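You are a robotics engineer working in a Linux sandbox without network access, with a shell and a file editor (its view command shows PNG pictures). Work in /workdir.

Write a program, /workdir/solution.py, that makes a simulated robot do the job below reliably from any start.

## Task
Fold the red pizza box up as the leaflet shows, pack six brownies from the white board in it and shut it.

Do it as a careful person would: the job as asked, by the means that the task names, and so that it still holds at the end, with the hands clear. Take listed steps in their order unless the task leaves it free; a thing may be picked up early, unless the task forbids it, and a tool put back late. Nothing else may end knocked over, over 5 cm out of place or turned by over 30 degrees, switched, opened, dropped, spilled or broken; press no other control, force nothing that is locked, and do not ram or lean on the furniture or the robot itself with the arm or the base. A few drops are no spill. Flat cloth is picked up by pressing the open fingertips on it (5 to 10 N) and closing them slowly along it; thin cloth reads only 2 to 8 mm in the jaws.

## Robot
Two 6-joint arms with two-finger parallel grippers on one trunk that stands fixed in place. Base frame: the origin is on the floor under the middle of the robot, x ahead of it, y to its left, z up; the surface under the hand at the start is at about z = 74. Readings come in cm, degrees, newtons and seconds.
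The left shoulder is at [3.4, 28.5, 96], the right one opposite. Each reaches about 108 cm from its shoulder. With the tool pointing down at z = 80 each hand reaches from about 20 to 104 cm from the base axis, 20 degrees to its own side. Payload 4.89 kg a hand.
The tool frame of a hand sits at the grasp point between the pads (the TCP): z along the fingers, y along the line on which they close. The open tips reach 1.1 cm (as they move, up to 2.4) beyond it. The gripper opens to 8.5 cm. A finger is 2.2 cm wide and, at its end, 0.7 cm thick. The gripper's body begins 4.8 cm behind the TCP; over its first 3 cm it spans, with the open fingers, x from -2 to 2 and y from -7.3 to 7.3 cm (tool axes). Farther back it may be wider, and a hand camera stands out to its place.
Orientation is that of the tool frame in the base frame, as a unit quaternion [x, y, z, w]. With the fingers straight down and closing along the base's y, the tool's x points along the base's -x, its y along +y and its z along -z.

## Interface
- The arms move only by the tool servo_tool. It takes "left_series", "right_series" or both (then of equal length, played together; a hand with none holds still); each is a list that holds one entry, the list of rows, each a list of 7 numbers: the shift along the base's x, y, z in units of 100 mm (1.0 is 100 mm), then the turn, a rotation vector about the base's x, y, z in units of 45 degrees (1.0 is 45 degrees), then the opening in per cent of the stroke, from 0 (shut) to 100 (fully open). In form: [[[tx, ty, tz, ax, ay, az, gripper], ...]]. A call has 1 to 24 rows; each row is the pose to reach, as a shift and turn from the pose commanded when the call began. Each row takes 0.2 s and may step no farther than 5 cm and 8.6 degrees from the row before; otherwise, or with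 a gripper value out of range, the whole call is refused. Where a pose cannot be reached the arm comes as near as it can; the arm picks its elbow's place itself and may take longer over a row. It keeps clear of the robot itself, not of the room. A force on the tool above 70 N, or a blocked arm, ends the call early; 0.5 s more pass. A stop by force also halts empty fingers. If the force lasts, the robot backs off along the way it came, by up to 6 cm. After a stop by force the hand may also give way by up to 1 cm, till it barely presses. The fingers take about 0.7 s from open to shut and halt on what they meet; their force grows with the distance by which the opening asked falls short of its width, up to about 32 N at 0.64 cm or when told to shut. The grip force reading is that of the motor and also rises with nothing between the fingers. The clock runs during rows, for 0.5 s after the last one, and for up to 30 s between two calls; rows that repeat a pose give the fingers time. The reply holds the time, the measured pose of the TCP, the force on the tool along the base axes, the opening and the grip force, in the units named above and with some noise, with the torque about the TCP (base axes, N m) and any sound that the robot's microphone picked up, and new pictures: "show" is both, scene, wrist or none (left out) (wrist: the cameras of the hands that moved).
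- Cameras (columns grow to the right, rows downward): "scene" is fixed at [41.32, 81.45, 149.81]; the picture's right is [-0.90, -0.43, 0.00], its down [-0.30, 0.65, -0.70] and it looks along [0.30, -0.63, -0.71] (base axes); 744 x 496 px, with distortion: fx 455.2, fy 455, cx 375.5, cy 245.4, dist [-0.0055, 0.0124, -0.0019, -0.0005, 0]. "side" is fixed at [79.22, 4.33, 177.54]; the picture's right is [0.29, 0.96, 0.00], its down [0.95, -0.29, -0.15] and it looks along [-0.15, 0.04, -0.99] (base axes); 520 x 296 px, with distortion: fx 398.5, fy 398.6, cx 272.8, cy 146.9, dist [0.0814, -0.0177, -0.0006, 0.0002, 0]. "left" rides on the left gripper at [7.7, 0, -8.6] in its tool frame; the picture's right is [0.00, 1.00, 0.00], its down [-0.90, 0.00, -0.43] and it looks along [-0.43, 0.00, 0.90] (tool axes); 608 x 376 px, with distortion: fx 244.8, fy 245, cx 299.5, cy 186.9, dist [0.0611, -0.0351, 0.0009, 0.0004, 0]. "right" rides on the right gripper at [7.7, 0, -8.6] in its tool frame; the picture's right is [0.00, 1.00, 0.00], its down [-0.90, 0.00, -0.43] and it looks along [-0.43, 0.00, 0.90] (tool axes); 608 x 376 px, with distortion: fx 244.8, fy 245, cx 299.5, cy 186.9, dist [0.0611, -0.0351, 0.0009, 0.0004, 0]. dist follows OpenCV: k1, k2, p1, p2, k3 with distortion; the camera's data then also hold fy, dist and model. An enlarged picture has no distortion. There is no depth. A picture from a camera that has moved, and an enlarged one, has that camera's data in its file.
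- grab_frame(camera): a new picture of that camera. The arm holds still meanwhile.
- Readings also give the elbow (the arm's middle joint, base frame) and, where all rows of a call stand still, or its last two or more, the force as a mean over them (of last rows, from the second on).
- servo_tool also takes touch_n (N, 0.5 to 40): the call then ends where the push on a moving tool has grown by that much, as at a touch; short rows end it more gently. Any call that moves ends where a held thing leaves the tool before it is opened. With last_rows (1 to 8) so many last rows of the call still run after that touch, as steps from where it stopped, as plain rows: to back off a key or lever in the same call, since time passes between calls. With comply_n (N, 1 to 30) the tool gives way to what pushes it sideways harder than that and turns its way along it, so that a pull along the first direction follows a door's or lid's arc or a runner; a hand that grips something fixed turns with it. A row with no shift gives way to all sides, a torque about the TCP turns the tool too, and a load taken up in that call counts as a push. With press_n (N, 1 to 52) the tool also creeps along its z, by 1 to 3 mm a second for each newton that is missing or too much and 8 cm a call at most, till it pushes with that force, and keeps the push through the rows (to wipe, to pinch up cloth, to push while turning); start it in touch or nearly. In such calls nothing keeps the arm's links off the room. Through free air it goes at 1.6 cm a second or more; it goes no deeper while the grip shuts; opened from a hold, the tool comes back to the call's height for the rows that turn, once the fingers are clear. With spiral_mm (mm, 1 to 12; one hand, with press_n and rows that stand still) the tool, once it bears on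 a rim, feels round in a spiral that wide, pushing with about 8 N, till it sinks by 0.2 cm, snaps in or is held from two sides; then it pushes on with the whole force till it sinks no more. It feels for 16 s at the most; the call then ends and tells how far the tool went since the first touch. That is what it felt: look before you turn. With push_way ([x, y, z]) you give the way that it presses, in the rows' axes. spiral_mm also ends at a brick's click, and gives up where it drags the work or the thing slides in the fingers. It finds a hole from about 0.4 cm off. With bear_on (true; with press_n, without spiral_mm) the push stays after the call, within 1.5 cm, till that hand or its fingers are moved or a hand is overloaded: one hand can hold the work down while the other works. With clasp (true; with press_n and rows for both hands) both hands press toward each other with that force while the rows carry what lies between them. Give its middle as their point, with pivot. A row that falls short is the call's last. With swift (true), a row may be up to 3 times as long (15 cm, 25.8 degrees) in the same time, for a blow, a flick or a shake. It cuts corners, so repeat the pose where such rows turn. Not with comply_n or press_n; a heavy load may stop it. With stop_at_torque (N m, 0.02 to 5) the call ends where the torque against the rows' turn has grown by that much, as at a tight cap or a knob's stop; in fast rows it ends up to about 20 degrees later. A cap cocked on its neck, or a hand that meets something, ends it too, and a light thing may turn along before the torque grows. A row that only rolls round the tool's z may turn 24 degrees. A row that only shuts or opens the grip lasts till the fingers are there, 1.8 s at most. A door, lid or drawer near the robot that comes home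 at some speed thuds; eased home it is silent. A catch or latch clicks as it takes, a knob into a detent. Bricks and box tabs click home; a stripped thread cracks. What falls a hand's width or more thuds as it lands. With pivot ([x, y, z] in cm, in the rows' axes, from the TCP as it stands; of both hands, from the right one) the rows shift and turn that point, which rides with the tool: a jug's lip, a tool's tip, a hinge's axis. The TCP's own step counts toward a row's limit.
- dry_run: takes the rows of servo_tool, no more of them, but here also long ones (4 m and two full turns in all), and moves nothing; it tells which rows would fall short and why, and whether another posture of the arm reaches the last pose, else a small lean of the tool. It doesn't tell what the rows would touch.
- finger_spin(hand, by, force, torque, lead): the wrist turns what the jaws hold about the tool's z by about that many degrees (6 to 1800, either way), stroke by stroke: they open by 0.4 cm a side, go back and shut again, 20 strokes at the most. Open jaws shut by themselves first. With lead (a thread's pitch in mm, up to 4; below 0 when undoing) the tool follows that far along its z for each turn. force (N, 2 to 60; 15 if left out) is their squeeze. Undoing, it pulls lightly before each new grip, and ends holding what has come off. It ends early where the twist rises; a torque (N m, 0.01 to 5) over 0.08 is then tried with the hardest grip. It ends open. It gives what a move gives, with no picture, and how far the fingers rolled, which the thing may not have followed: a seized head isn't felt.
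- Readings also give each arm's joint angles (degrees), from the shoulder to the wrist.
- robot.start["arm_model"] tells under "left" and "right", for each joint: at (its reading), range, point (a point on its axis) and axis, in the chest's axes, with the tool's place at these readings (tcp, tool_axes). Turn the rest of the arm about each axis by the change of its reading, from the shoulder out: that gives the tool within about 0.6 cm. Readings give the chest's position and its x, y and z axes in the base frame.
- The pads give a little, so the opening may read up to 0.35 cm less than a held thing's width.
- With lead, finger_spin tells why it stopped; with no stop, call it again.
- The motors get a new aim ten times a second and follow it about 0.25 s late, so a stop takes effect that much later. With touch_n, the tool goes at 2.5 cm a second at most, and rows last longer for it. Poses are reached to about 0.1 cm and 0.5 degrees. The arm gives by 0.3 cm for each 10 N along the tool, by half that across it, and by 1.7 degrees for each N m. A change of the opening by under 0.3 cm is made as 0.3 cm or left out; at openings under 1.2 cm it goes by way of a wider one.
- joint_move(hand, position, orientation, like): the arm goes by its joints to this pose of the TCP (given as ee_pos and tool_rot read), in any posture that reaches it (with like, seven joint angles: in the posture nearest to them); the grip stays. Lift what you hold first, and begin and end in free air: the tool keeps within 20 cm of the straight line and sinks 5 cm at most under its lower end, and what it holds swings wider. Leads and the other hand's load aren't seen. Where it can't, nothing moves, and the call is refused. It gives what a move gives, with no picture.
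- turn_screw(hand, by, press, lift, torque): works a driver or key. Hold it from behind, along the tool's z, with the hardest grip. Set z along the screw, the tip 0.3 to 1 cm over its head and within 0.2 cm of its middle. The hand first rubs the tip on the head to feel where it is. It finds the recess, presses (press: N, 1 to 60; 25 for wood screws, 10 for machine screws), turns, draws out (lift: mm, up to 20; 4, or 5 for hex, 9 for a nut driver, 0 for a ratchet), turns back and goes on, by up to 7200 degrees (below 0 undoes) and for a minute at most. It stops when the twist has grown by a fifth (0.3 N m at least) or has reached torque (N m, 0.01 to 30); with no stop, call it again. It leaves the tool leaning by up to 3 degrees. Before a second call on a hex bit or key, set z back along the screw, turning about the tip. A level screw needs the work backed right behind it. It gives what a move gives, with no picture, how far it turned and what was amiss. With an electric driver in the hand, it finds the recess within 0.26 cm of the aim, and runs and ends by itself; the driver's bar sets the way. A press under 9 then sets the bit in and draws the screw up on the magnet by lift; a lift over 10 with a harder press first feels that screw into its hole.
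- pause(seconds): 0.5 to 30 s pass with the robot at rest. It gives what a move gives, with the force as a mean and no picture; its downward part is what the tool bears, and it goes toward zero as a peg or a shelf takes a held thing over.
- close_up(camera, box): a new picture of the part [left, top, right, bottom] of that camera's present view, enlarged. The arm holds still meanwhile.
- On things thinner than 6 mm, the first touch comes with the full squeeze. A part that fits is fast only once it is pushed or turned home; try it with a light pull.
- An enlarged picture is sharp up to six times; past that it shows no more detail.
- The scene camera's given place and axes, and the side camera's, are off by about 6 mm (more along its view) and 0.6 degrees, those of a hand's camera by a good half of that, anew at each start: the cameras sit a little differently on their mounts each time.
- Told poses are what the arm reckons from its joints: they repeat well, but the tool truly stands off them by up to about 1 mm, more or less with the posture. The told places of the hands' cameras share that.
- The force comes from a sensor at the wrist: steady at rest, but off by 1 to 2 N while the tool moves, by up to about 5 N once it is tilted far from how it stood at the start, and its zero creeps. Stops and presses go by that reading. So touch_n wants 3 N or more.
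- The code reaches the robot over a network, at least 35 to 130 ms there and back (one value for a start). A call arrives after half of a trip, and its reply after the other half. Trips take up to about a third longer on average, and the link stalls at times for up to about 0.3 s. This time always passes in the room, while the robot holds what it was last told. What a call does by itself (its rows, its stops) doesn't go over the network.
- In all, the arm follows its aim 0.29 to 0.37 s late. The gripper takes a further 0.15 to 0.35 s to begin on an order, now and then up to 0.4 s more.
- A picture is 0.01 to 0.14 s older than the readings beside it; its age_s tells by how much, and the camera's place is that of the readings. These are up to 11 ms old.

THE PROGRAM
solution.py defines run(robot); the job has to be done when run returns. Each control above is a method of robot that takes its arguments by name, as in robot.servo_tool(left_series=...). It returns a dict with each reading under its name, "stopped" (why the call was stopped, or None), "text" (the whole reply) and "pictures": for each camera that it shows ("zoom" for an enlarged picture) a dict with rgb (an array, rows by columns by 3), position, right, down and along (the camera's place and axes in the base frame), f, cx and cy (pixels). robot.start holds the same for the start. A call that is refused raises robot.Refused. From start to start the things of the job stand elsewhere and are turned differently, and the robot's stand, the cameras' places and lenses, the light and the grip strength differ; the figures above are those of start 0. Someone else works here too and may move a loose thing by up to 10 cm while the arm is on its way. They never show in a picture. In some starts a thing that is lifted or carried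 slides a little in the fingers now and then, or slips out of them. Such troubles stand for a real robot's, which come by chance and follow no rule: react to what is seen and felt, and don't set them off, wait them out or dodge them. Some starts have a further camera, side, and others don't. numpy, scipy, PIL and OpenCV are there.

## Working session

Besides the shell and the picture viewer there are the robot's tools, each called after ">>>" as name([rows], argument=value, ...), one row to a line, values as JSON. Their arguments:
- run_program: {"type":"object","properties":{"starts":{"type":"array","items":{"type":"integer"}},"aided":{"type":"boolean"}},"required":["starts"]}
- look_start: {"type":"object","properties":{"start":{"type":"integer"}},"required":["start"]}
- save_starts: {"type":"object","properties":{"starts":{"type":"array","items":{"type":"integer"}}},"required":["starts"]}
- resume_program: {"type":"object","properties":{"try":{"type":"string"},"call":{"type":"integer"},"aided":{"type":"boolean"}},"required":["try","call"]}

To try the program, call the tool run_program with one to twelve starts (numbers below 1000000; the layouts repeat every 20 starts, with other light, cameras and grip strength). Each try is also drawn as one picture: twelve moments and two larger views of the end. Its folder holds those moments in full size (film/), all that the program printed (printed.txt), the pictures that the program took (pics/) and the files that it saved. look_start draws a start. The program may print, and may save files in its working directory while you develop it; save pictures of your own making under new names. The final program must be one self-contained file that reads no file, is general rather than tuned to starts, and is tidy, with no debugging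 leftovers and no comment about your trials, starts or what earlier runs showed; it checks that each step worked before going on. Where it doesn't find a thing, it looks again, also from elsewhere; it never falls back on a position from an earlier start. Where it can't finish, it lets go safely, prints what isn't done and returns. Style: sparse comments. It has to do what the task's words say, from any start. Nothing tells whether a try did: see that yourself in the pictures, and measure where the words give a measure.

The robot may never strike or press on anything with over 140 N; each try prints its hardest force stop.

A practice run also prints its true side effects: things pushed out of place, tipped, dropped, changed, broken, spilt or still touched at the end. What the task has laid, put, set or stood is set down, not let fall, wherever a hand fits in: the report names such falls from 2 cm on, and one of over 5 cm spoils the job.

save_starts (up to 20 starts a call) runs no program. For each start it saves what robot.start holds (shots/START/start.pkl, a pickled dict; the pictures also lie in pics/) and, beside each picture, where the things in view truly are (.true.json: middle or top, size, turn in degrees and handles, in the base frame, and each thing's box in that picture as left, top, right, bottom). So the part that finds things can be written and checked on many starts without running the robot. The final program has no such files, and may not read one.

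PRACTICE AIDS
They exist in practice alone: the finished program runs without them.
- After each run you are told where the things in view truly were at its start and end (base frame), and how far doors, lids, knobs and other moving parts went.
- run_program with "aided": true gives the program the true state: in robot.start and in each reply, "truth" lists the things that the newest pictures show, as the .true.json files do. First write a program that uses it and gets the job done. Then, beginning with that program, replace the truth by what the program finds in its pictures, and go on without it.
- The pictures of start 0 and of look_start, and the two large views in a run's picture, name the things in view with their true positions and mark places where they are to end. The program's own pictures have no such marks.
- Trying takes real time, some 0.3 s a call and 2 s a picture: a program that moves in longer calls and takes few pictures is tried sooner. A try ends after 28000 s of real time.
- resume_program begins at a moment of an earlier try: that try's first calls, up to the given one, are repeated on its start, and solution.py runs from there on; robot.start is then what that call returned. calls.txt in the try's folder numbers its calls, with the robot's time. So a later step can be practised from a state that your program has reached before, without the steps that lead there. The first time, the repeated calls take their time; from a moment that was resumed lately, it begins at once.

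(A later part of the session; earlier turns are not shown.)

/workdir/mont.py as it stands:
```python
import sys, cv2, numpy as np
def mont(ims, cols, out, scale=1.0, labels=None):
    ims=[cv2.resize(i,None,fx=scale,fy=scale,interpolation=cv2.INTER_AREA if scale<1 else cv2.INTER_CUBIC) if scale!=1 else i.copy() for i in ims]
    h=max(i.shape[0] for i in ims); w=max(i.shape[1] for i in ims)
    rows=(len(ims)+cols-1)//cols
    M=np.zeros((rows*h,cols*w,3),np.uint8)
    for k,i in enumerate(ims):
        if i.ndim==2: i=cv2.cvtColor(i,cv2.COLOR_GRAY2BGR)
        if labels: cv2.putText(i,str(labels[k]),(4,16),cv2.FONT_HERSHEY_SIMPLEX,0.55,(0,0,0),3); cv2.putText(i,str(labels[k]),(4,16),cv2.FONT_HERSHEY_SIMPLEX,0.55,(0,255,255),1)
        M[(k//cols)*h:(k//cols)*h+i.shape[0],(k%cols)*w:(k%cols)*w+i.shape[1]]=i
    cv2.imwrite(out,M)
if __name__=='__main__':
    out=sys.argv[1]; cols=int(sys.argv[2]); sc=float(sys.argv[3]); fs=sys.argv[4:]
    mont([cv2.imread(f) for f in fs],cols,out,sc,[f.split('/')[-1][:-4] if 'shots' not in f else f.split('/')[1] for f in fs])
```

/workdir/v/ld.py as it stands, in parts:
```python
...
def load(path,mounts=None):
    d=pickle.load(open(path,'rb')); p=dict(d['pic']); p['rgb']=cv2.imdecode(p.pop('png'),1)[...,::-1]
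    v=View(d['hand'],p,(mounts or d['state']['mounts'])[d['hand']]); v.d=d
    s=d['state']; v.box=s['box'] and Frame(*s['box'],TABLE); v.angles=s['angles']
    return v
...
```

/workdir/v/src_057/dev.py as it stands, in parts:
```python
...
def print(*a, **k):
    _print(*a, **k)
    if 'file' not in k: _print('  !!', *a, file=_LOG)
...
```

>>> run_program(starts=[154,156,157,158], aided=true)

```text
start 154: the program ran to its end; ended at 147 s after 99 calls; force stops 1, the hardest at 70 N; side effects: none; picture: runs/059_start154/film.png
truly, at the start (base frame, cm): red pizza box middle [46.1, 23.0, 74.1], turned 10.0 degrees; brownie middle [42.5, -22.5, 76.2], turned -1.0 degrees; red pizza box inside top [46.1, 23.2, 74.3], turned 10.0 degrees; brownie middle [50.5, -22.1, 76.2], turned 6.0 degrees; brownie middle [41.7, -6.5, 76.2], turned -2.0 degrees; brownie middle [50.1, -14.1, 76.2], turned 5.0 degrees; brownie middle [42.1, -14.5, 76.2], turned 8.0 degrees; brownie middle [49.7, -6.1, 76.2], turned 1.0 degrees; skinning box left clip middle [57.3, -37.5, 74.6], turned to 0.0 degrees (shut 0.0, open 90.0); skinning box front clip middle [47.0, -30.1, 74.6], turned to 0.0 degrees (shut 0.0, open 90.0); skinning box lid middle [47.0, -37.5, 75.7], turned -180.0 degrees; skinning box back clip middle [47.0, -44.8, 74.6], turned to 0.0 degrees (shut 0.0, open 90.0); leaflet middle [74.4, 18.5, 87.3], turned -90.0 degrees; skinning box right clip middle [36.7, -37.5, 74.6], turned to 0.0 degrees (shut 0.0, open 90.0); red pizza box front wall middle [48.3, 10.6, 74.1], turned to -0.0 degrees (shut 90.0, open 0.0); red pizza box right front ear middle [60.2, 12.6, 74.1], turned to -0.0 degrees (shut 90.0, open 0.0)
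truly, at the end (base frame, cm): red pizza box middle [46.3, 23.5, 74.1], turned 1.0 degrees; brownie middle [42.5, -22.5, 76.2], turned -1.0 degrees; red pizza box inside top [46.3, 23.6, 74.3], turned 1.0 degrees; brownie middle [50.5, -22.1, 76.2], turned 6.0 degrees; brownie middle [41.7, -6.5, 76.2], turned -2.0 degrees; brownie middle [50.1, -14.1, 76.2], turned 5.0 degrees; brownie middle [42.1, -14.5, 76.2], turned 8.0 degrees; brownie middle [49.7, -6.1, 76.2], turned 1.0 degrees; red pizza box left side middle [36.1, 23.3, 76.5], turned to 77.0 degrees (shut 90.0, open 0.0); red pizza box right side middle [56.6, 23.6, 76.5], turned to 73.0 degrees (shut 90.0, open 0.0); red pizza box right back ear middle [56.5, 36.1, 76.4], turned to 0.3 degrees (shut 90.0, open 0.0); red pizza box front wall middle [46.4, 10.9, 74.2], turned to 0.4 degrees (shut 90.0, open 0.0); red pizza box right front ear middle [56.8, 10.9, 76.4], turned to 0.0 degrees (shut 90.0, open 0.0); red pizza box left front ear middle [36.2, 10.6, 76.5], turned to -0.5 degrees (shut 90.0, open 0.0); red pizza box wall top middle [46.5, 8.2, 74.2], turned to -0.0 degrees (shut 90.0, open 0.0); red pizza box inner wall middle [46.5, 5.5, 74.2], turned to -0.0 degrees (shut 90.0, open 0.0)
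truly, parts that move: skinning box left clip turns from 0 (shut) to 90 (open) degrees: 0 at the start, 0 to 0 on the way, 0 at the end; skinning box front clip turns from 0 (shut) to 90 (open) degrees: 0 at the start, 0 to 0 on the way, 0 at the end; skinning box back clip turns from 0 (shut) to 90 (open) degrees: 0 at the start, 0 to 0 on the way, 0 at the end; skinning box right clip turns from 0 (shut) to 90 (open) degrees: 0 at the start, 0 to 0 on the way, 0 at the end; red pizza box front wall turns from 90 (shut) to 0 (open) degrees: -0 at the start, -0 to 1 on the way, 0.4 at the end; red pizza box right front ear turns from 90 (shut) to 0 (open) degrees: -0 at the start, -0 to -0 on the way, 0 at the end; red pizza box right side turns from 90 (shut) to 0 (open) degrees: 0 at the start, 0 to 126.4 on the way, 73 at the end; red pizza box wall top turns from 90 (shut) to 0 (open) degrees: -0 at the start, -0 to -0 on the way, -0 at the end
near wall: the edge slipped off the finger
near wall: the edge slipped off the finger
far wall: stopped in row 2 (left hand): the force on the tool passed its limit at 70 N (the readings are from after the stop); the commanded pose is now the measured one

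start 156: the program ran to its end; ended at 123 s after 84 calls; force stops 1, the hardest at 70 N; side effects: none; picture: runs/059_start156/film.png
truly, at the start (base frame, cm): red pizza box middle [48.5, 17.1, 74.1], turned 7.0 degrees; brownie middle [39.7, -11.2, 76.2], turned 80.0 degrees; red pizza box inside top [48.5, 17.3, 74.3], turned 7.0 degrees; brownie middle [38.6, -19.2, 76.2], turned 77.0 degrees; brownie middle [54.4, -21.4, 76.2], turned 78.0 degrees; brownie middle [46.5, -20.3, 76.2], turned 87.0 degrees; brownie middle [47.6, -12.3, 76.2], turned 84.0 degrees; brownie middle [55.5, -13.4, 76.2], turned 85.0 degrees; leaflet middle [75.8, 20.2, 87.3], turned -91.0 degrees; red pizza box right side middle [60.5, 18.7, 74.1], turned to 0.0 degrees (shut 90.0, open 0.0); red pizza box right back ear middle [58.9, 31.1, 74.1], turned to 0.0 degrees (shut 90.0, open 0.0); skinning box front clip middle [47.0, -30.1, 74.6], turned to 0.0 degrees (shut 0.0, open 90.0); skinning box left clip middle [57.3, -37.5, 74.6], turned to 0.0 degrees (shut 0.0, open 90.0); second window handle middle [92.9, 35.6, 122.7], turned to 0.0 degrees (shut 0.0, open 90.0); skinning box lid middle [47.0, -37.5, 75.7], turned -180.0 degrees; red pizza box right front ear middle [62.1, 6.1, 74.1], turned to -0.0 degrees (shut 90.0, open 0.0)
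truly, at the end (base frame, cm): red pizza box middle [46.4, 18.9, 74.1], turned 0.0 degrees; brownie middle [39.7, -11.2, 76.2], turned 80.0 degrees; red pizza box inside top [46.4, 19.1, 74.3], turned 0.0 degrees; brownie middle [38.6, -19.2, 76.2], turned 77.0 degrees; brownie middle [54.4, -21.4, 76.2], turned 78.0 degrees; brownie middle [46.5, -20.3, 76.2], turned 87.0 degrees; brownie middle [47.6, -12.3, 76.2], turned 84.0 degrees; brownie middle [55.5, -13.4, 76.2], turned 85.0 degrees; red pizza box right side middle [56.6, 18.9, 76.5], turned to 75.4 degrees (shut 90.0, open 0.0); red pizza box left side middle [36.1, 18.9, 76.5], turned to 76.2 degrees (shut 90.0, open 0.0); red pizza box right back ear middle [56.6, 31.4, 76.5], turned to 0.1 degrees (shut 90.0, open 0.0); red pizza box front wall middle [46.4, 6.3, 74.2], turned to 0.2 degrees (shut 90.0, open 0.0); red pizza box right front ear middle [56.6, 6.2, 76.5], turned to 0.1 degrees (shut 90.0, open 0.0); red pizza box left front ear middle [36.1, 6.1, 76.5], turned to -0.0 degrees (shut 90.0, open 0.0); red pizza box wall top middle [46.4, 3.6, 74.2], turned to -0.0 degrees (shut 90.0, open 0.0); red pizza box back wall middle [46.3, 31.5, 74.2], turned to 0.0 degrees (shut 90.0, open 0.0)
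truly, parts that move: red pizza box right side turns from 90 (shut) to 0 (open) degrees: 0 at the start, 0 to 130.5 on the way, 75.4 at the end; red pizza box right back ear turns from 90 (shut) to 0 (open) degrees: 0 at the start, 0 to 0.1 on the way, 0.1 at the end; skinning box front clip turns from 0 (shut) to 90 (open) degrees: 0 at the start, 0 to 0 on the way, 0 at the end; skinning box left clip turns from 0 (shut) to 90 (open) degrees: 0 at the start, 0 to 0 on the way, 0 at the end; second window handle turns from 0 (shut) to 90 (open) degrees: 0 at the start, 0 to 0 on the way, 0 at the end; red pizza box right front ear turns from 90 (shut) to 0 (open) degrees: -0 at the start, -0 to 0.2 on the way, 0.1 at the end; red pizza box back wall turns from 90 (shut) to 0 (open) degrees: -0 at the start, -0.3 to 0.1 on the way, 0 at the end; red pizza box left back ear turns from 90 (shut) to 0 (open) degrees: 0 at the start, 0 to 0.4 on the way, 0.1 at the end
near wall: stopped in row 4 (right hand): the force on the tool passed its limit at 70 N (the readings are from after the stop); the commanded pose is now the measured one

start 157: the program ran to its end; ended at 107 s after 67 calls; force stops 0; side effects: none; picture: runs/059_start157/film.png
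truly, at the start (base frame, cm): red pizza box middle [56.9, 21.5, 74.1], turned -10.0 degrees; brownie middle [54.7, -13.7, 76.2], turned 4.0 degrees; red pizza box inside top [57.0, 21.6, 74.3], turned -10.0 degrees; brownie middle [46.4, -6.1, 76.2], turned -3.0 degrees; brownie middle [55.0, -21.7, 76.2], turned 5.0 degrees; brownie middle [47.0, -22.1, 76.2], turned -2.0 degrees; brownie middle [46.7, -14.1, 76.2], turned 7.0 degrees; brownie middle [54.4, -5.7, 76.2], turned 0.0 degrees; skinning box left clip middle [67.3, -37.5, 74.6], turned to 0.0 degrees (shut 0.0, open 90.0); skinning box back clip middle [57.0, -44.9, 74.6], turned to 0.0 degrees (shut 0.0, open 90.0); skinning box lid middle [57.0, -37.5, 75.7], turned -180.0 degrees; skinning box front clip middle [57.0, -30.1, 74.6], turned to 0.0 degrees (shut 0.0, open 90.0); skinning box middle [66.0, -59.0, 77.5], turned -90.0 degrees; red pizza box front wall middle [54.8, 9.1, 74.1], turned to -0.0 degrees (shut 90.0, open 0.0); red pizza box wall top middle [54.3, 6.4, 74.1], turned to -0.0 degrees (shut 90.0, open 0.0); skinning box right clip middle [46.7, -37.5, 74.6], turned to 0.0 degrees (shut 0.0, open 90.0)
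truly, at the end (base frame, cm): red pizza box middle [52.0, 23.4, 74.1], turned 0.0 degrees; brownie middle [54.7, -13.7, 76.2], turned 4.0 degrees; red pizza box inside top [52.0, 23.6, 74.3], turned 0.0 degrees; brownie middle [46.4, -6.1, 76.2], turned -3.0 degrees; brownie middle [55.0, -21.7, 76.2], turned 5.0 degrees; brownie middle [47.0, -22.1, 76.2], turned -2.0 degrees; brownie middle [46.7, -14.1, 76.2], turned 7.0 degrees; brownie middle [54.4, -5.7, 76.2], turned 0.0 degrees; red pizza box right side middle [62.3, 23.5, 76.5], turned to 75.9 degrees (shut 90.0, open 0.0); red pizza box left side middle [41.8, 23.3, 76.5], turned to 75.5 degrees (shut 90.0, open 0.0); red pizza box right back ear middle [62.2, 36.0, 76.5], turned to 0.2 degrees (shut 90.0, open 0.0); red pizza box front wall middle [52.2, 10.8, 74.2], turned to 0.2 degrees (shut 90.0, open 0.0); red pizza box right front ear middle [62.4, 10.8, 76.5], turned to -0.0 degrees (shut 90.0, open 0.0); red pizza box left front ear middle [41.9, 10.6, 76.5], turned to -0.1 degrees (shut 90.0, open 0.0); red pizza box wall top middle [52.2, 8.1, 74.2], turned to -0.0 degrees (shut 90.0, open 0.0); red pizza box back wall middle [51.9, 36.0, 74.2], turned to 0.0 degrees (shut 90.0, open 0.0)
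truly, parts that move: skinning box left clip turns from 0 (shut) to 90 (open) degrees: 0 at the start, 0 to 0 on the way, 0 at the end; skinning box back clip turns from 0 (shut) to 90 (open) degrees: 0 at the start, 0 to 0 on the way, 0 at the end; skinning box front clip turns from 0 (shut) to 90 (open) degrees: 0 at the start, 0 to 0 on the way, 0 at the end; red pizza box front wall turns from 90 (shut) to 0 (open) degrees: -0 at the start, -0 to 0.3 on the way, 0.2 at the end; red pizza box wall top turns from 90 (shut) to 0 (open) degrees: -0 at the start, -0 to -0 on the way, -0 at the end; skinning box right clip turns from 0 (shut) to 90 (open) degrees: 0 at the start, 0 to 0 on the way, 0 at the end; red pizza box right front ear turns from 90 (shut) to 0 (open) degrees: -0 at the start, -0 to 0.1 on the way, -0 at the end; red pizza box inner wall turns from 90 (shut) to 0 (open) degrees: 0 at the start, 0 to 0 on the way, -0 at the end

start 158: the program ran to its end; ended at 231 s after 131 calls; force stops 0; side effects: none; picture: runs/059_start158/film.png
truly, at the start (base frame, cm): red pizza box middle [48.3, 31.7, 74.1], turned -7.0 degrees; brownie middle [46.2, -1.1, 76.2], turned -178.0 degrees; red pizza box inside top [48.3, 31.9, 74.3], turned -7.0 degrees; brownie middle [47.9, -17.0, 76.2], turned -179.0 degrees; brownie middle [47.1, -9.1, 76.2], turned -169.0 degrees; brownie middle [39.1, -9.9, 76.2], turned -172.0 degrees; brownie middle [38.3, -2.0, 76.2], turned -171.0 degrees; brownie middle [40.0, -17.9, 76.2], turned -176.0 degrees; leaflet middle [74.7, 23.6, 87.3], turned -90.0 degrees; skinning box front clip middle [47.0, -25.1, 74.6], turned to 0.0 degrees (shut 0.0, open 90.0); skinning box left clip middle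 [57.3, -32.5, 74.6], turned to 0.0 degrees (shut 0.0, open 90.0); tea towel middle [75.5, -17.1, 76.0], its own corners [[76.9, -31.7, 74.1], [81.7, -18.0, 74.1], [70.2, -5.9, 74.1], [70.5, -16.1, 76.4]], 21% lying open; red pizza box right side middle [60.3, 30.3, 74.1], turned to 0.0 degrees (shut 90.0, open 0.0); skinning box lid middle [47.0, -32.5, 75.7], turned -180.0 degrees; white board middle [43.1, -9.5, 74.5], turned 6.0 degrees; red pizza box right front ear middle [58.8, 17.7, 74.1], turned to -0.0 degrees (shut 90.0, open 0.0)
truly, at the end (base frame, cm): red pizza box middle [46.7, 28.0, 74.2], turned 0.0 degrees; brownie middle [46.2, -1.1, 76.2], turned -178.0 degrees; red pizza box inside top [46.7, 28.2, 74.3], turned 0.0 degrees; brownie middle [47.9, -17.0, 76.2], turned -179.0 degrees; brownie middle [47.1, -9.1, 76.2], turned -169.0 degrees; brownie middle [39.1, -9.9, 76.2], turned -172.0 degrees; brownie middle [38.3, -2.0, 76.2], turned -171.0 degrees; brownie middle [40.0, -17.9, 76.2], turned -176.0 degrees; red pizza box wall top middle [46.8, 18.2, 78.9], turned to 92.3 degrees (shut 90.0, open 0.0); red pizza box left front ear middle [40.0, 18.1, 76.6], turned to 89.6 degrees (shut 90.0, open 0.0); red pizza box front wall middle [46.8, 17.8, 76.6], turned to 89.4 degrees (shut 90.0, open 0.0); red pizza box inner wall middle [46.8, 18.5, 76.6], turned to 86.9 degrees (shut 90.0, open 0.0); red pizza box right side middle [56.4, 28.1, 76.6], turned to 89.7 degrees (shut 90.0, open 0.0); red pizza box right back ear middle [53.6, 37.9, 76.6], turned to 90.5 degrees (shut 90.0, open 0.0); red pizza box left side middle [37.1, 27.9, 76.6], turned to 89.7 degrees (shut 90.0, open 0.0); red pizza box left back ear middle [39.7, 37.7, 76.6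], turned to 90.8 degrees (shut 90.0, open 0.0)
truly, parts that move: skinning box front clip turns from 0 (shut) to 90 (open) degrees: 0 at the start, 0 to 0 on the way, 0 at the end; skinning box left clip turns from 0 (shut) to 90 (open) degrees: 0 at the start, 0 to 0 on the way, 0 at the end; red pizza box right side turns from 90 (shut) to 0 (open) degrees: 0 at the start, 0 to 130.4 on the way, 89.7 at the end; red pizza box right front ear turns from 90 (shut) to 0 (open) degrees: -0 at the start, -0 to 135.8 on the way, 89.6 at the end; red pizza box front wall turns from 90 (shut) to 0 (open) degrees: -0 at the start, -0.1 to 92.8 on the way, 89.4 at the end; red pizza box right back ear turns from 90 (shut) to 0 (open) degrees: 0 at the start, 0 to 159 on the way, 90.5 at the end; red pizza box left side turns from 90 (shut) to 0 (open) degrees: 0 at the start, 0 to 131.3 on the way, 89.7 at the end; red pizza box wall top turns from 90 (shut) to 0 (open) degrees: -0 at the start, -0.6 to 94.2 on the way, 92.3 at the end
```

```bash
cd /workdir && cp v/solution_057.py solution.py; awk '/T .*hold/||/bear/{f=1} f' runs/059_start156/log.txt | cut -c1-190 | head -52; ls runs/059_start156 | grep -v view
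```

```text
      T 15.3 hold:731 n=3 ['r'] l p=[-0.1 16.  23. ] F=[ 0.  1. -0.] r p=[-0.  -4.6  3.7] F=[-1. -0.  0.] 
      T 16.6 bear:715 n=4 ['r'] l p=[-0.1 16.  23. ] F=[ 1.  1. -0.] r p=[-0.  -4.7  2.9] F=[-0.  0.  1.] stopped in row 4 (right hand): the force on the tool changed by as muc
      T 19.0 bear:721 n=6 ['r'] l p=[-0.2 16.  23.1] F=[0. 1. 0.] r p=[-0.1 -4.7  2.8] F=[-3.  7. 43.] 
19 bear r tip=[-0.06 -3.51  0.83] F=[-3.1  6.5 42.6] op=3.08 gf=4.6 oF=[0. 1. 0.] 
19 look#10 l [48.6  17.19] 7.0 q=131/162=0.81 d=0.07 err=[0.   0.09] 0.0 
      T 21.6 approach:700 n=4 ['l'] l p=[ 5.  30.9 23. ] F=[ 1.  1. -0.] r p=[-0.1 -4.8  2.8] F=[-3.  7. 42.] 
22 look#11 l [48.49 17.17] 7.0 q=183/226=0.81 d=0.05 err=[-0.11  0.07] 0.0 
    hidden 0
      T 24.7 approach:700 n=10 ['l'] l p=[-8.5  1.   3.4] F=[1. 1. 0.] r p=[ 0.  -4.8  2.8] F=[-3.  7. 42.] 
      T 26.4 lift_edge:802 n=6 ['l'] l p=[-8.6  1.   2.7] F=[1. 1. 1.] r p=[ 0.  -4.8  2.8] F=[-3.  6. 42.] stopped in row 5 (left hand): the force on the tool changed by as much
26 card l tip=[-8.83  0.95  0.33] F=[0.6 0.6 0.7] op=0.0 gf=30.7 oF=[-3.  6. 42.] stopped in row 5 (left hand): the force on the tool changed 
      T 28.2 lift_edge:807 n=6 ['l'] l p=[-15.8   1.    2.4] F=[-1.  3.  4.] r p=[ 0.  -4.8  2.8] F=[-2.  5. 42.] 
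      T 29.7 lift_edge:809 n=4 ['l'] l p=[-14.8   1.    2.4] F=[-5.  2.  7.] r p=[ 0.  -4.8  2.8] F=[-2.  5. 42.] 
30 table l tip=[-14.98   0.97   0.02] F=[-4.6  1.8  6.6] op=0.0 gf=30.7 oF=[-2.  5. 42.] 
      T 31.2 lift_edge:815 n=4 ['l'] l p=[-14.6   1.    2.4] F=[-16.  -1.   7.] r p=[ 0.  -4.8  2.8] F=[-2.  5. 42.] 
31 edge l tip=[-14.81   0.98   0.06] F=[-15.7  -1.    6.8] op=0.0 gf=30.5 oF=[-2.  5. 42.] 
      T 32.4 lift_edge:825 n=11 ['l'] l p=[-14.5   1.    2.4] F=[1. 0. 1.] r p=[ 0.2 -4.9  2.9] F=[-1. -4.  7.] stopped in row 4 (right hand): the force on the tool passed its limit 
time: 32.4
left_ee_pos: [34.02, 16.39, 76.41]
left_tool_rot: [0.662, 0.748, -0.031, -0.028]
left_force: [1.2, 0.6, 1.0]
left_torque: [-0.12, 0.03, 0.03]
left_opening: 0.0
left_finger_force: 30.2
left_joint angles: [20.3, 15.0, 0.0, 140.9, 151.5, 87.9, -62.8]
left_elbow: [16.01, 37.48, 137.1]
right_ee_pos: [49.3, 12.3, 76.92]
right_tool_rot: [0.72, -0.639, -0.198, -0.184]
right_force: [-0.4, -4.4, 6.8]
right_torque: [0.06, 0.04, -0.05]
right_opening: 2.92
right_finger_force: 0.7
right_joint angles: [30.5, 41.6, 0.0, 104.9, 161.0, 61.8, -62.6]
right_elbow: [30.01, -27.1, 127.81]
left joints allow a turn about the tool's z of: [110.0, -230.0]
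chest position: [-0.0, -0.03, 95.99]
chest axes: [[1.0, 0.0001, 0.0001], [-0.0001, 1.0, 0.0002], [-0.0001, -0.0002, 1.0]]
stops so far: 1, the hardest at 70 N
stopped in row 4 (right hand): the force on the tool passed its limit at 70 N (the readings are from after the stop); the commanded pose is now the measured one
    [1] stop: NW=0 front=0 top=-0 NBE=0 FW=0 inner=-0 NFE=0 FFE=0 ([48.9, 17.1, 74.1], 7.0, 0)
      T 33.9 lift_off:744 n=3 ['l'] l p=[-14.5   1.    9.4] F=[ 1.  1. -0.] r p=[ 0.1 -4.8  2.9] F=[-2. -1.  4.] 
    inside 4.03
  !! near wall: stopped in row 4 (right hand): the force on the tool passed its limit at 70 N (the readings are from after the stop); the commanded pose is now the measured one
      T 35.7 lift_off:744 n=1 ['l'] l p=[-14.5   1.    9.5] F=[ 0.  1. -0.] r p=[ 0.1 -4.8  2.9] F=[-2. -0.  3.] 
      T 37.3 approach:700 n=5 ['l'] l p=[-6.2 16.1 23.1] F=[-0.  0. -1.] r p=[ 0.1 -4.8  2.9] F=[-2. -0.  3.] 
37 look#12 l [49.11 17.18] 6.4 q=143/176=0.81 d=0.07 err=[ 0.01 -0.02] -0.6 NW=-1/0
      T 38.6 fold:783 n=1 ['r'] l p=[-6.9 16.1 23.1] F=[ 0. -0. -0.] r p=[-0.5 -4.7  3.8] F=[-1. -0. -0.] 
      T 40.0 bear:715 n=4 ['r'] l p=[-6.9 16.1 23.1] F=[ 0. -0.  0.] r p=[-0.4 -4.7  2.9] F=[0. 0. 1.] stopped in row 4 (right hand): the force on the tool changed by as muc
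      T 41.9 bear:721 n=6 ['r'] l p=[-7.  16.1 23.2] F=[ 0. -0. -0.] r p=[-0.5 -4.7  2.8] F=[-3.  8. 42.] 
42 bear r tip=[-0.5  -3.48  0.85] F=[-2.6  8.3 42. ] op=3.16 gf=6.2 oF=[ 0. -0. -0.] 
      T 44.0 approach:700 n=7 ['l'] l p=[-8.6  1.   3.4] F=[1. 1. 1.] r p=[-0.5 -4.8  2.8] F=[-4.  8. 43.] 
      T 45.6 lift_edge:802 n=6 ['l'] l p=[-8.6  1.   2.7] F=[1. 1. 1.] r p=[-0.5 -4.8  2.8] F=[-3.  8. 42.] stopped in row 5 (left hand): the force on the tool changed by as much
calls.txt
film
film.png
log.txt
pics
printed.txt
s01_stop.jpg
solution.py
stop32.pkl
stop32_left.jpg
stop32_right.jpg
stop32_scene.jpg
```

```bash
cd /workdir && awk '/bear r/{f=1} f' runs/059_start154/log.txt | grep -v -E "^(left_|right_|chest|time:|left joints|right joints)" | grep -v -E "T .* (approach|lift_off|hold|bear|fold:|shift_box|drag)" | cut -c1-175 | sed -e 's/stopped in row/STOP/; s/the force on the tool//' | head -96
```

```text
18 bear r tip=[-0.02 -3.49  0.77] F=[ 2.1  4.1 41.3] op=3.19 gf=5.8 oF=[-0. -0.  0.] 
18 look#10 l [46.31 22.88] 9.9 q=128/162=0.79 d=0.07 err=[ 0.21 -0.12] -0.1 
21 look#11 l [46.2 22.9] 9.9 q=190/245=0.78 d=0.05 err=[ 0.1 -0.1] -0.1 
    hidden 0
      T 25.8 lift_edge:802 n=6 ['l'] l p=[-8.6  1.   2.7] F=[ 0. -0.  0.] r p=[ 0.1 -4.7  2.8] F=[ 2.  3. 41.] STOP 6 (left hand):  changed by a
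26 card l tip=[-8.77  0.96  0.34] F=[ 0.5 -0.3  0. ] op=0.0 gf=24.3 oF=[ 2.  3. 41.] STOP 6 (left hand):  changed 
      T 27.7 lift_edge:807 n=6 ['l'] l p=[-15.7   0.9   2.4] F=[0. 1. 5.] r p=[ 0.1 -4.7  2.8] F=[-1.  4. 42.] 
      T 29.1 lift_edge:809 n=4 ['l'] l p=[-14.8   1.    2.4] F=[-5. -2.  8.] r p=[ 0.1 -4.8  2.8] F=[ 0.  3. 42.] 
29 table l tip=[-15.03   0.97   0.04] F=[-5.3 -2.   7.7] op=0.0 gf=24.0 oF=[ 0.  3. 42.] 
      T 30.6 lift_edge:815 n=4 ['l'] l p=[-14.7   1.    2.4] F=[-17.  -3.  10.] r p=[ 0.1 -4.8  2.8] F=[ 1.  4. 41.] 
31 edge l tip=[-14.92   0.96   0.05] F=[-16.8  -2.8  10.4] op=0.0 gf=24.4 oF=[ 1.  4. 41.] 
      T 33.5 lift_edge:825 n=11 ['l'] l p=[-13.6   1.1   4.5] F=[-1. -1. -1.] r p=[ 0.3 -4.8  2.8] F=[ 6.  0. 40.] 
34 risen l tip=[-12.97   1.08   2.18] F=[-0.7 -1.1 -0.9] op=0.0 gf=24.6 oF=[ 6.  0. 40.] 
    felt -1.53 15
    inside 1.8
  !! near wall: the edge slipped off the finger
37 look#12 l [46.72 22.85] 8.8 q=141/174=0.81 d=0.07 err=[ 0.12 -0.05] -0.2 NW=-1/0
      T 42.1 lift_edge:802 n=6 ['l'] l p=[-8.6  1.   2.7] F=[ 0. -0.  1.] r p=[-0.1 -4.7  2.8] F=[ 4.  0. 41.] STOP 5 (left hand):  changed by a
42 card l tip=[-8.82  0.99  0.32] F=[ 0.3 -0.5  0.8] op=0.0 gf=25.1 oF=[ 4.  0. 41.] STOP 5 (left hand):  changed 
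      T 44.0 lift_edge:807 n=6 ['l'] l p=[-15.7   1.    2.4] F=[-1.  0.  5.] r p=[-0.1 -4.7  2.8] F=[ 5.  0. 41.] 
      T 45.4 lift_edge:809 n=4 ['l'] l p=[-14.9   1.    2.4] F=[-10.  -1.   8.] r p=[-0.1 -4.7  2.8] F=[ 5.  1. 41.] 
45 table l tip=[-15.11   0.98   0.03] F=[-9.7 -0.6  7.7] op=0.0 gf=24.9 oF=[ 5.  1. 41.] 
      T 46.9 lift_edge:815 n=4 ['l'] l p=[-14.8   1.    2.4] F=[-17.  -3.  10.] r p=[-0.2 -4.7  2.8] F=[ 5.  1. 40.] 
47 edge l tip=[-15.03   0.98   0.04] F=[-17.4  -3.4   9.5] op=0.0 gf=24.9 oF=[ 5.  1. 40.] 
      T 49.8 lift_edge:825 n=11 ['l'] l p=[-13.5   1.    4.5] F=[-1. -1.  0.] r p=[-0.  -4.8  2.7] F=[ 7. -1. 40.] 
50 risen l tip=[-12.87   1.02   2.22] F=[-0.8 -1.1  0.1] op=0.0 gf=25.5 oF=[ 7. -1. 40.] 
    felt -1.61 15
    inside 2.29
  !! near wall: the edge slipped off the finger
52 look#13 l [46.98 22.85] 8.0 q=137/171=0.80 d=0.07 err=[ 0.18 -0.05] -0.0 NW=-1/0
      T 57.2 lift_edge:802 n=6 ['l'] l p=[-8.6  1.   2.7] F=[ 0. -1.  1.] r p=[-0.2 -4.8  2.7] F=[ 7. -1. 40.] STOP 5 (left hand):  changed by a
57 card l tip=[-8.76  1.03  0.31] F=[ 0.1 -0.7  0.8] op=0.0 gf=22.6 oF=[ 7. -1. 40.] STOP 5 (left hand):  changed 
      T 59.1 lift_edge:807 n=6 ['l'] l p=[-15.8   1.    2.4] F=[-1.  0.  6.] r p=[-0.2 -4.8  2.7] F=[ 7. -1. 40.] 
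      T 60.6 lift_edge:809 n=4 ['l'] l p=[-14.9   1.    2.4] F=[-8.  1.  7.] r p=[-0.2 -4.8  2.7] F=[ 7. -1. 40.] 
61 table l tip=[-15.17   0.98   0.01] F=[-7.8  0.6  7.3] op=0.0 gf=22.7 oF=[ 7. -1. 40.] 
      T 62.0 lift_edge:815 n=4 ['l'] l p=[-14.8   1.    2.4] F=[-17.   0.   8.] r p=[-0.3 -4.8  2.7] F=[ 7. -1. 40.] 
62 edge l tip=[-15.05   1.01   0.02] F=[-16.9   0.    8.1] op=0.0 gf=23.6 oF=[ 7. -1. 40.] 
      T 64.9 lift_edge:825 n=11 ['l'] l p=[-14.8   1.    4.5] F=[-18.  -1.   3.] r p=[-0.2 -4.8  2.7] F=[ 9. -0. 40.] 
65 risen l tip=[-14.18   1.04   2.21] F=[-18.4  -1.    3.3] op=0.0 gf=23.2 oF=[ 9. -0. 40.] 
    felt -0.31 15
      T 67.4 crease:844 n=9 ['l'] l p=[-15.7   1.    6.2] F=[-0. -1.  0.] r p=[-0.2 -4.8  2.7] F=[ 6. -1. 42.] 
      T 68.5 fold_flap:875 n=2 ['l'] l p=[-16.2   1.    2.9] F=[-0. -0. -0.] r p=[-0.2 -4.8  2.7] F=[ 6. -1. 43.] 
      T 72.1 fold_flap:876 n=15 ['l'] l p=[-8.4  0.9  5.1] F=[-6. -1.  1.] r p=[-0.2 -4.8  2.7] F=[ 7. -1. 42.] 
72 peak l tip=[-7.78  0.95  2.76] F=[-6.3 -0.7  0.7] op=0.0 gf=22.7 oF=[ 7. -1. 42.] 
      T 79.2 fold_flap:880 n=4 ['l'] l p=[-8.3  1.   8.9] F=[-1. -1. -1.] r p=[-0.2 -4.8  2.7] F=[ 7. -2. 42.] 
81 look#14 l [46.97 22.81] 7.7 q=110/145=0.76 d=0.08 err=[ 0.07 -0.09] -0.3 NW=77/77
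86 wall held l tip=[-10.09   4.     2.38] F=[-3.5 -1.5  0.6] op=0.31 gf=25.9 oF=[ 6. -1. 42.] 
94 look#15 l [46.68 23.74] -0.1 q=136/150=0.91 d=0.07 err=[0.18 0.04] -0.1 
96 look#16 l [46.67 23.62] -0.1 q=133/150=0.89 d=0.07 err=[ 0.17 -0.08] -0.1 
100 bear r tip=[-0.08 -3.46  0.77] F=[ 1.2  4.2 42.6] op=3.16 gf=5.2 oF=[ 0. -1.  0.] 
100 look#17 l [46.7  23.58] -0.1 q=125/150=0.83 d=0.08 err=[ 0.2  -0.12] -0.1 
      T 105.1 lift_edge:802 n=6 ['l'] l p=[8.4 1.  2.7] F=[-0. -1.  0.] r p=[-0.2 -4.7  2.8] F=[ 1.  4. 42.] STOP 6 (left hand):  changed by as 
105 card l tip=[8.6  1.03 0.32] F=[-0.1 -1.2  0.4] op=0.0 gf=23.4 oF=[ 1.  4. 42.] STOP 6 (left hand):  changed 
      T 107.0 lift_edge:807 n=6 ['l'] l p=[15.9  0.9  2.4] F=[-1. -0.  4.] r p=[-0.2 -4.7  2.8] F=[ 1.  4. 42.] 
      T 108.5 lift_edge:809 n=4 ['l'] l p=[14.9  0.9  2.4] F=[ 2. -0.  4.] r p=[-0.2 -4.7  2.8] F=[ 1.  4. 42.] 
108 table l tip=[15.12  0.94  0.03] F=[ 2.1 -0.1  3.5] op=0.0 gf=23.3 oF=[ 1.  4. 42.] 
      T 110.0 lift_edge:815 n=4 ['l'] l p=[14.5  1.   2.4] F=[15. -1.  1.] r p=[-0.2 -4.7  2.8] F=[ 0.  3. 43.] 
110 edge l tip=[14.77  0.98  0.01] F=[15.1 -1.2  0.8] op=0.0 gf=23.5 oF=[ 0.  3. 43.] 
      T 112.8 lift_edge:825 n=11 ['l'] l p=[14.3  1.   4.8] F=[15.  1.  4.] r p=[-0.3 -4.7  2.8] F=[-2.  2. 44.] 
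113 risen l tip=[13.73  0.99  2.5 ] F=[14.7  0.9  3.6] op=0.0 gf=23.6 oF=[-2.  2. 44.] 
    felt -0.58 15
      T 115.3 crease:844 n=9 ['l'] l p=[15.3  1.   5.9] F=[ 1. -0.  1.] r p=[-0.3 -4.7  2.8] F=[-2.  1. 44.] 
      T 116.5 fold_flap:875 n=2 ['l'] l p=[15.8  1.1  3.8] F=[-0. -1.  0.] r p=[-0.1 -4.8  2.9] F=[ 2. -5.  6.] STOP 2 (left hand):  passed its 
stops so far: 1, the hardest at 70 N
STOP 2 (left hand):  passed its limit at 70 N (the readings are from after the stop); the commanded pose is now the measured one
    [1] stop: FW=43 front=0 top=-0 NW=77 FBE=0 NFE=-0 inner=-0 FFE=0 ([46.4, 23.7, 74.1], 1.0, 0)
  !! far wall: STOP 2 (left hand):  passed its limit at 70 N (the readings are from after the stop); the commanded pose is now the measured one
121 look#18 l [46.43 23.62] 0.5 q=116/148=0.78 d=0.08 err=[ 0.03 -0.08] -0.5 FW=42/43
126 bear r tip=[ 0.01 -3.53  0.79] F=[-0.1  4.3 41.6] op=3.16 gf=5.2 oF=[ 0. -1. -0.] 
      T 129.3 fold_flap:875 n=4 ['l'] l p=[16.5  1.   3.1] F=[-2. -0.  4.] r p=[-0.  -4.8  2.8] F=[ 1.  4. 42.] 
      T 132.9 fold_flap:876 n=15 ['l'] l p=[8.7 1.  5.3] F=[ 5. -1.  3.] r p=[-0.  -4.8  2.8] F=[ 0.  4. 42.] 
133 peak l tip=[8.07 0.96 2.97] F=[ 4.9 -0.7  3. ] op=0.0 gf=24.5 oF=[ 0.  4. 42.] 
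      T 140.0 fold_flap:880 n=4 ['l'] l p=[8.5 1.  8.7] F=[ 0. -1. -0.] r p=[-0.  -4.9  2.8] F=[-0.  4. 42.] 
143 look#19 l [46.49 23.56] 0.5 q=115/145=0.79 d=0.08 err=[ 0.09 -0.04] -0.5 FW=73/73
```

```bash
cd /workdir && python3 mont.py v/m.png 3 0.75 runs/059_start154/s01_stop.jpg runs/059_start154/stop*_left.jpg runs/059_start154/stop*_right.jpg runs/059_start156/s01_stop.jpg runs/059_start156/stop*_left.jpg runs/059_start156/stop*_right.jpg; grep -E "edge [0-9]" runs/059_start15*/log.txt
```

```text
runs/059_start154/log.txt:    edge 30.0
runs/059_start156/log.txt:    edge 30.0
runs/059_start157/log.txt:    edge 39.75
runs/059_start158/log.txt:    edge 30.0
```

View /workdir/v/m.png

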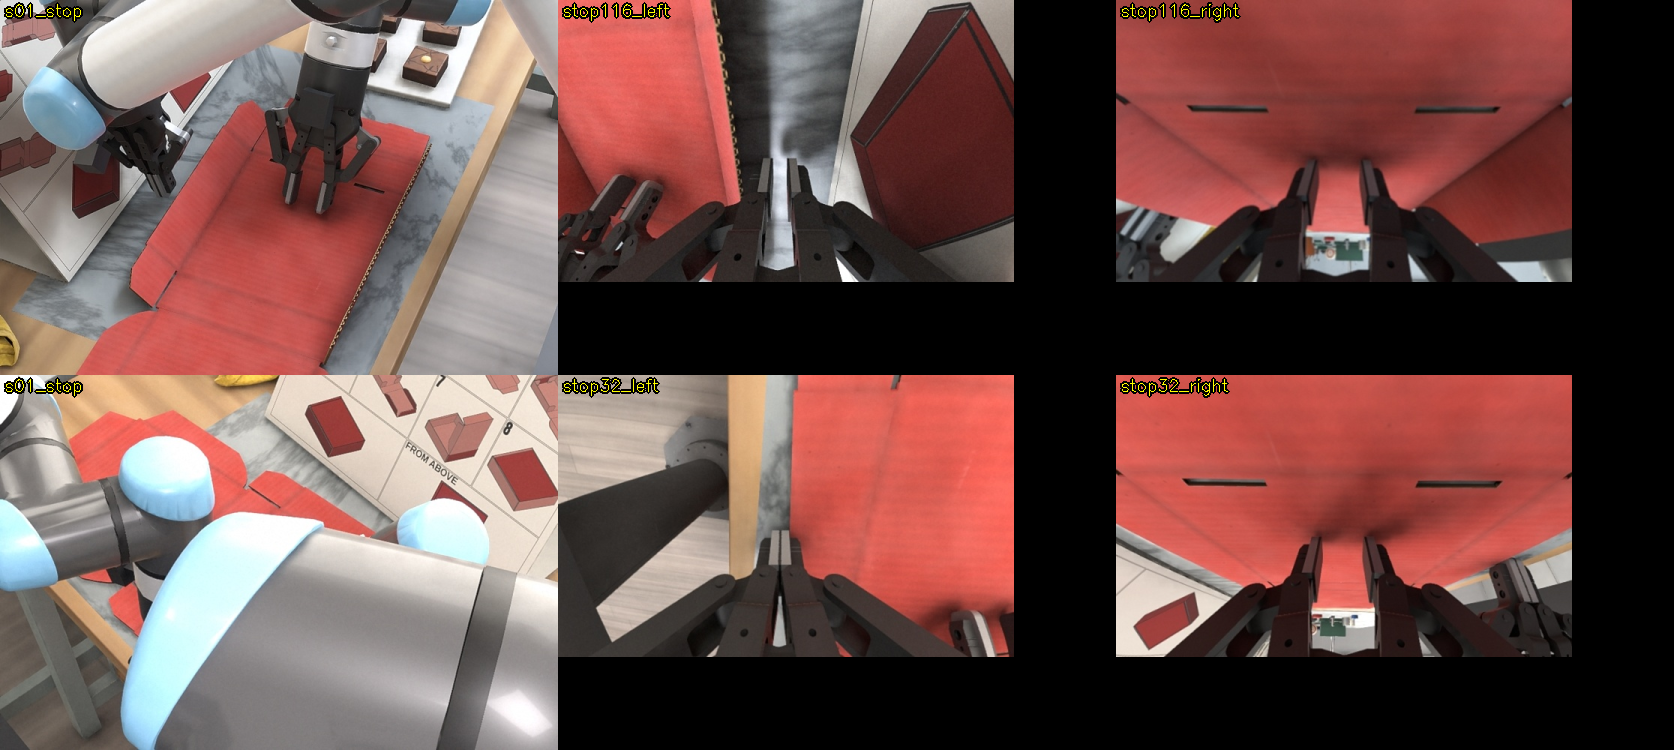

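```bash
cd /workdir && grep -A24 "^time: 116" runs/059_start154/log.txt | head -24; grep -h "peak l\|fold_flap:875" runs/059_start15[678]/log.txt | cut -c1-150; python3 - <<'E'
import json,glob
for s in (14,16,18,0,1,4):
    for f in glob.glob(f'shots/{s}/pics/*scene*.true.json')[:1]:
        d=json.load(open(f)); d=d if isinstance(d,list) else d.get('things',d)
        for t in d:
            if 'leaflet' in t['name']: print(s,{k:v for k,v in t.items() if k!='box'})
E
ls runs/059_start154/view0{17,18,19}.pkl; sed -n 1,75p src/see.py
```

```text
time: 116.5
left_ee_pos: [62.54, 24.62, 77.83]
left_tool_rot: [0.701, 0.701, -0.093, -0.092]
left_force: [-0.2, -0.9, 0.3]
left_torque: [0.1, 0.0, -0.02]
left_opening: 1.01
left_finger_force: 0.3
left_joint angles: [3.6, 36.4, 0.0, 96.1, 117.5, 89.0, -86.6]
left_elbow: [31.1, 39.69, 130.19]
right_ee_pos: [46.61, 18.83, 76.86]
right_tool_rot: [0.682, -0.678, -0.189, -0.197]
right_force: [1.8, -5.5, 6.2]
right_torque: [0.34, 0.27, 0.21]
right_opening: 2.97
right_finger_force: 0.7
right_joint angles: [37.7, 44.7, 0.0, 100.8, 166.6, 65.7, -48.1]
right_elbow: [29.28, -23.19, 126.2]
left joints allow a turn about the tool's z of: [80.0, -260.0]
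chest position: [-0.02, -0.01, 95.98]
chest axes: [[1.0, 0.0, 0.0002], [0.0, 1.0, 0.0], [-0.0002, 0.0, 1.0]]
stops so far: 1, the hardest at 70 N
stopped in row 2 (left hand): the force on the tool passed its limit at 70 N (the readings are from after the stop); the commanded pose is now the measured one
    [1] stop: FW=43 front=0 top=-0 NW=77 FBE=0 NFE=-0 inner=-0 FFE=0 ([46.4, 23.7, 74.1], 1.0, 0)
  !! far wall: stopped in row 2 (left hand): the force on the tool passed its limit at 70 N (the readings are from after the stop); the commanded pose is now the measured one
      T 57.0 fold_flap:875 n=2 ['l'] l p=[-15.8   1.    3. ] F=[ 2. -0.  0.] r p=[-0.4 -4.9  2.8] F=[ 2.  5. 41.] 
61 peak l tip=[-7.3   0.95  2.81] F=[-4.5 -0.6  2. ] op=0.0 gf=30.6 oF=[ 3.  5. 40.] 
      T 105.7 fold_flap:875 n=2 ['l'] l p=[16.2  1.   3. ] F=[-2.  2.  2.] r p=[-0.1 -4.8  2.8] F=[-3.  4. 43.] 
109 peak l tip=[7.76 1.02 2.85] F=[4.8 2.2 2.3] op=0.0 gf=29.9 oF=[-3.  4. 44.] 
      T 39.0 fold_flap:875 n=2 ['l'] l p=[-15.9   1.    3. ] F=[ 0. -0. -1.] r p=[ 0.1 -4.8  2.8] F=[ 1.  4. 42.] 
43 peak l tip=[-7.49  1.02  2.83] F=[-5.6 -0.4  0.9] op=0.0 gf=32.3 oF=[ 2.  4. 42.] 
      T 90.0 fold_flap:875 n=2 ['l'] l p=[16.3  1.1  2.9] F=[-0.  1. -0.] r p=[-0.2 -4.9  2.8] F=[-3.  4. 42.] 
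94 peak l tip=[7.71 1.04 2.81] F=[ 5.4 -0.4  0.4] op=0.0 gf=29.8 oF=[-3.  4. 42.] 
      T 37.2 fold_flap:875 n=2 ['l'] l p=[-15.5   1.    3.2] F=[ 1. -0.  0.] r p=[ 0.1 -4.7  2.7] F=[-1.  6. 41.] 
41 peak l tip=[-7.57  0.99  2.89] F=[-5.2 -1.6  1.9] op=0.0 gf=24.4 oF=[-2.  6. 41.] 
      T 86.9 fold_flap:875 n=2 ['l'] l p=[16.2  1.   3.1] F=[-2.  0.  4.] r p=[-0.1 -4.8  2.7] F=[-6.  7. 42.] 
91 peak l tip=[7.76 1.   2.88] F=[5.2 0.2 0.4] op=0.0 gf=19.7 oF=[-6.  6. 42.] 
14 {'name': 'leaflet', 'centre': [74.4, 18.4, 87.3], 'size': [42.0, 19.3, 26.5], 'yaw': -90.0, 'tilt': 0, 'foot_top_z': [74.0, 100.5]}
16 {'name': 'leaflet', 'centre': [75.8, 20.3, 87.3], 'size': [42.0, 19.3, 26.5], 'yaw': -91.0, 'tilt': 0, 'foot_top_z': [74.0, 100.5]}
18 {'name': 'leaflet', 'centre': [74.7, 23.6, 87.3], 'size': [42.0, 19.3, 26.5], 'yaw': -90.0, 'tilt': 0, 'foot_top_z': [74.0, 100.5]}
1 {'name': 'leaflet', 'centre': [85.3, 25.2, 87.3], 'size': [42.0, 19.3, 26.5], 'yaw': -95.0, 'tilt': 0, 'foot_top_z': [74.0, 100.5]}
runs/059_start154/view017.pkl
runs/059_start154/view018.pkl
runs/059_start154/view019.pkl

TABLE = 74.0
SIDE_U, END_V, EAR_V, WALL = 9.65, 10.15, 9.82, 4.8
TOP_V, INNER_V, INNER = 14.95, 15.6, 4.75
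LID_V, LID_LENGTH, WING_U, WING, FLAP = 14.95, 19.35, 9.25, 3.95, 4.0
BROWNIE, BROWNIE_TOP, BROWNIE_HEIGHT, NUT, BOARD = 4.5, 4.22, 2.5, 0.3, 1.0


def blank():
    """The flat box as convex panels: name, parent, a point of the crease, the way out from it, outline."""
    def across(half0, v0, half1, v1):
        return [(-half0, v0), (half0, v0), (half1, v1), (-half1, v1)]

    lid_end = LID_V + LID_LENGTH
    panels = [('floor', None, (0, 0), (1, 0), across(SIDE_U, -END_V, SIDE_U, END_V)),
              ('front', 'floor', (0, -END_V), (0, -1), across(9.8, -END_V, 9.8, -TOP_V)),
              ('top', 'front', (0, -TOP_V), (0, -1), across(9.35, -TOP_V, 9.35, -INNER_V)),
              ('inner', 'top', (0, -INNER_V), (0, -1), across(9.35, -INNER_V, 9.1, -INNER_V - INNER)),
              ('back', 'floor', (0, END_V), (0, 1), across(SIDE_U, END_V, SIDE_U, LID_V)),
              ('lid', 'back', (0, LID_V), (0, 1), across(WING_U, LID_V, WING_U, lid_end)),
              ('flap', 'lid', (0, lid_end), (0, 1), across(8.75, lid_end, 7.6, lid_end + FLAP))]
    for side, s in (('near', -1), ('far', 1)):
        def mirrored(*points):
            return [(s * u, v) for u, v in points]

        rim = SIDE_U + WALL
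        panels += [
            (f'{side} wall', 'floor', (s * SIDE_U, 0), (s, 0),
             mirrored((SIDE_U, -EAR_V), (rim, -EAR_V), (rim, EAR_V), (SIDE_U, EAR_V))),
            (f'{side} front ear', f'{side} wall', (0, -EAR_V), (0, -1),
             mirrored((9.95, -EAR_V), (14.3, -EAR_V), (14.3, -13.85), (13.3, -15.85), (9.95, -15.85))),
            (f'{side} back ear', f'{side} wall', (0, EAR_V), (0, 1),
             mirrored((9.95, EAR_V), (14.3, EAR_V), (14.3, 13.35), (13.3, 15.35), (9.95, 15.35))),
            (f'{side} wing', 'lid', (s * WING_U, 0), (s, 0),
             mirrored((WING_U, 15.5), (10.7, 16.2), (12, 17.7), (13.2, 20), (13.2, 32.1), (WING_U, 33.6))),
            (f'{side} tab', 'inner', (0, -20.35), (0, -1),
             mirrored((3.7, -20.35), (7, -20.35), (6.8, -20.65), (3.9, -20.65)))]
    return panels


class Panel:
    def __init__(self, name, parent, crease, out, outline, creases):
        self.name, self.parent, self.crease = name, parent, np.array([*crease, CARD / 2])
        self.axis = np.cross([*out, 0], Z)
        corners = np.array([(*c, 0) for c in outline], float)
        planes, cut, points, tangents = [(0, 0, 1, CARD), (0, 0, -1, 0)], [False, False], [], []
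        for a, b in zip(corners, np.roll(corners, -1, 0)):
            length = np.linalg.norm(b - a)
            normal = np.cross(b - a, Z) / length
            normal *= np.sign(normal @ (a - corners.mean(0)))
            planes.append((*normal, normal @ a))
            cut.append(not any(np.abs((np.array([a, b])[:, :2] - at) @ way).max() < 0.01 for at, way in creases))
            count = int(length / 0.9)
            for height in (0, CARD):
                points += [a + (b - a) * (k + 0.5) / count + height * Z for k in range(count)]
                tangents += [(b - a) / length] * count
        self.planes, self.cut = np.array(planes, float), np.array(cut)
        self.points, self.tangents = np.array(points), np.array(tangents)


PANELS = [Panel(*panel, [(np.array(p[2]), p[3]) for p in blank() if p[1] and panel[0] in p[:2]]) for panel in blank()]
CREASES = [panel.name for panel in PANELS[1:] if 'tab' not in panel.name]


def unfold(box, angles):
    """Each panel's rotation and offset from the flat blank to the room."""
    places = {}
    for panel in PANELS:
        if panel.parent is None:
            places[panel.name] = np.column_stack([box.u, box.v, Z]), box.origin
            continue
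        rotation, offset = places[panel.parent]
        fold = cv2.Rodrigues(panel.axis * np.radians(angles.get(panel.name, 0.0)))[0]
        places[panel.name] = rotation @ fold, offset + rotation @ (panel.crease - fold @ panel.crease)
    return places
```

```bash
cd /workdir; python3 - <<'E'
import glob,re,collections
# first-attempt statistics of edge lifts over all logged runs with the present lift
c=collections.Counter()
for f in sorted(glob.glob('runs/05[0-9]_start*/printed.txt')):
    for l in open(f):
        if re.match(r'(near|far) (wall|wing)|flap|inner:',l): print(f.split('/')[1], l.strip()[:60])
E
```

```text
052_start24 near wall: stopped in row 11 (right hand): the force on the 
052_start29 near wall: stopped in row 10 (right hand): the force on the 
052_start29 far wall: stopped in row 7 (right hand): the force on the to
052_start37 near wall: stopped in row 9 (right hand): the force on the t
052_start37 inner: the edge slipped off the finger
052_start54 near wing: the edge slipped off the finger
052_start56 near wall: stopped in row 4 (right hand): the force on the t
053_start104 near wing: the edge slipped off the finger
053_start104 near wing: the edge slipped off the finger
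053_start104 near wing: the edge slipped off the finger
053_start104 near wing: the edge slipped off the finger
053_start104 near wing: the edge slipped off the finger
053_start104 near wing: the edge slipped off the finger
053_start106 inner: the edge slipped off the finger
053_start110 inner: the edge slipped off the finger
053_start111 far wall: the edge slipped off the finger
055_start104 near wing: the edge slipped off the finger
056_start124 near wing: the edge slipped off the finger
057_start146 near wall: the edge slipped off the finger
058_start152 flap: the edge slipped off the finger
058_start154 near wall: stopped in row 5 (right hand): the force on the t
058_start154 near wall: the edge slipped off the finger
058_start156 near wall: stopped in row 9 (right hand): the force on the t
058_start157 near wall: stopped in row 10 (right hand): the force on the 
059_start154 near wall: the edge slipped off the finger
059_start154 near wall: the edge slipped off the finger
059_start154 far wall: stopped in row 2 (left hand): the force on the too
059_start156 near wall: stopped in row 4 (right hand): the force on the t
```

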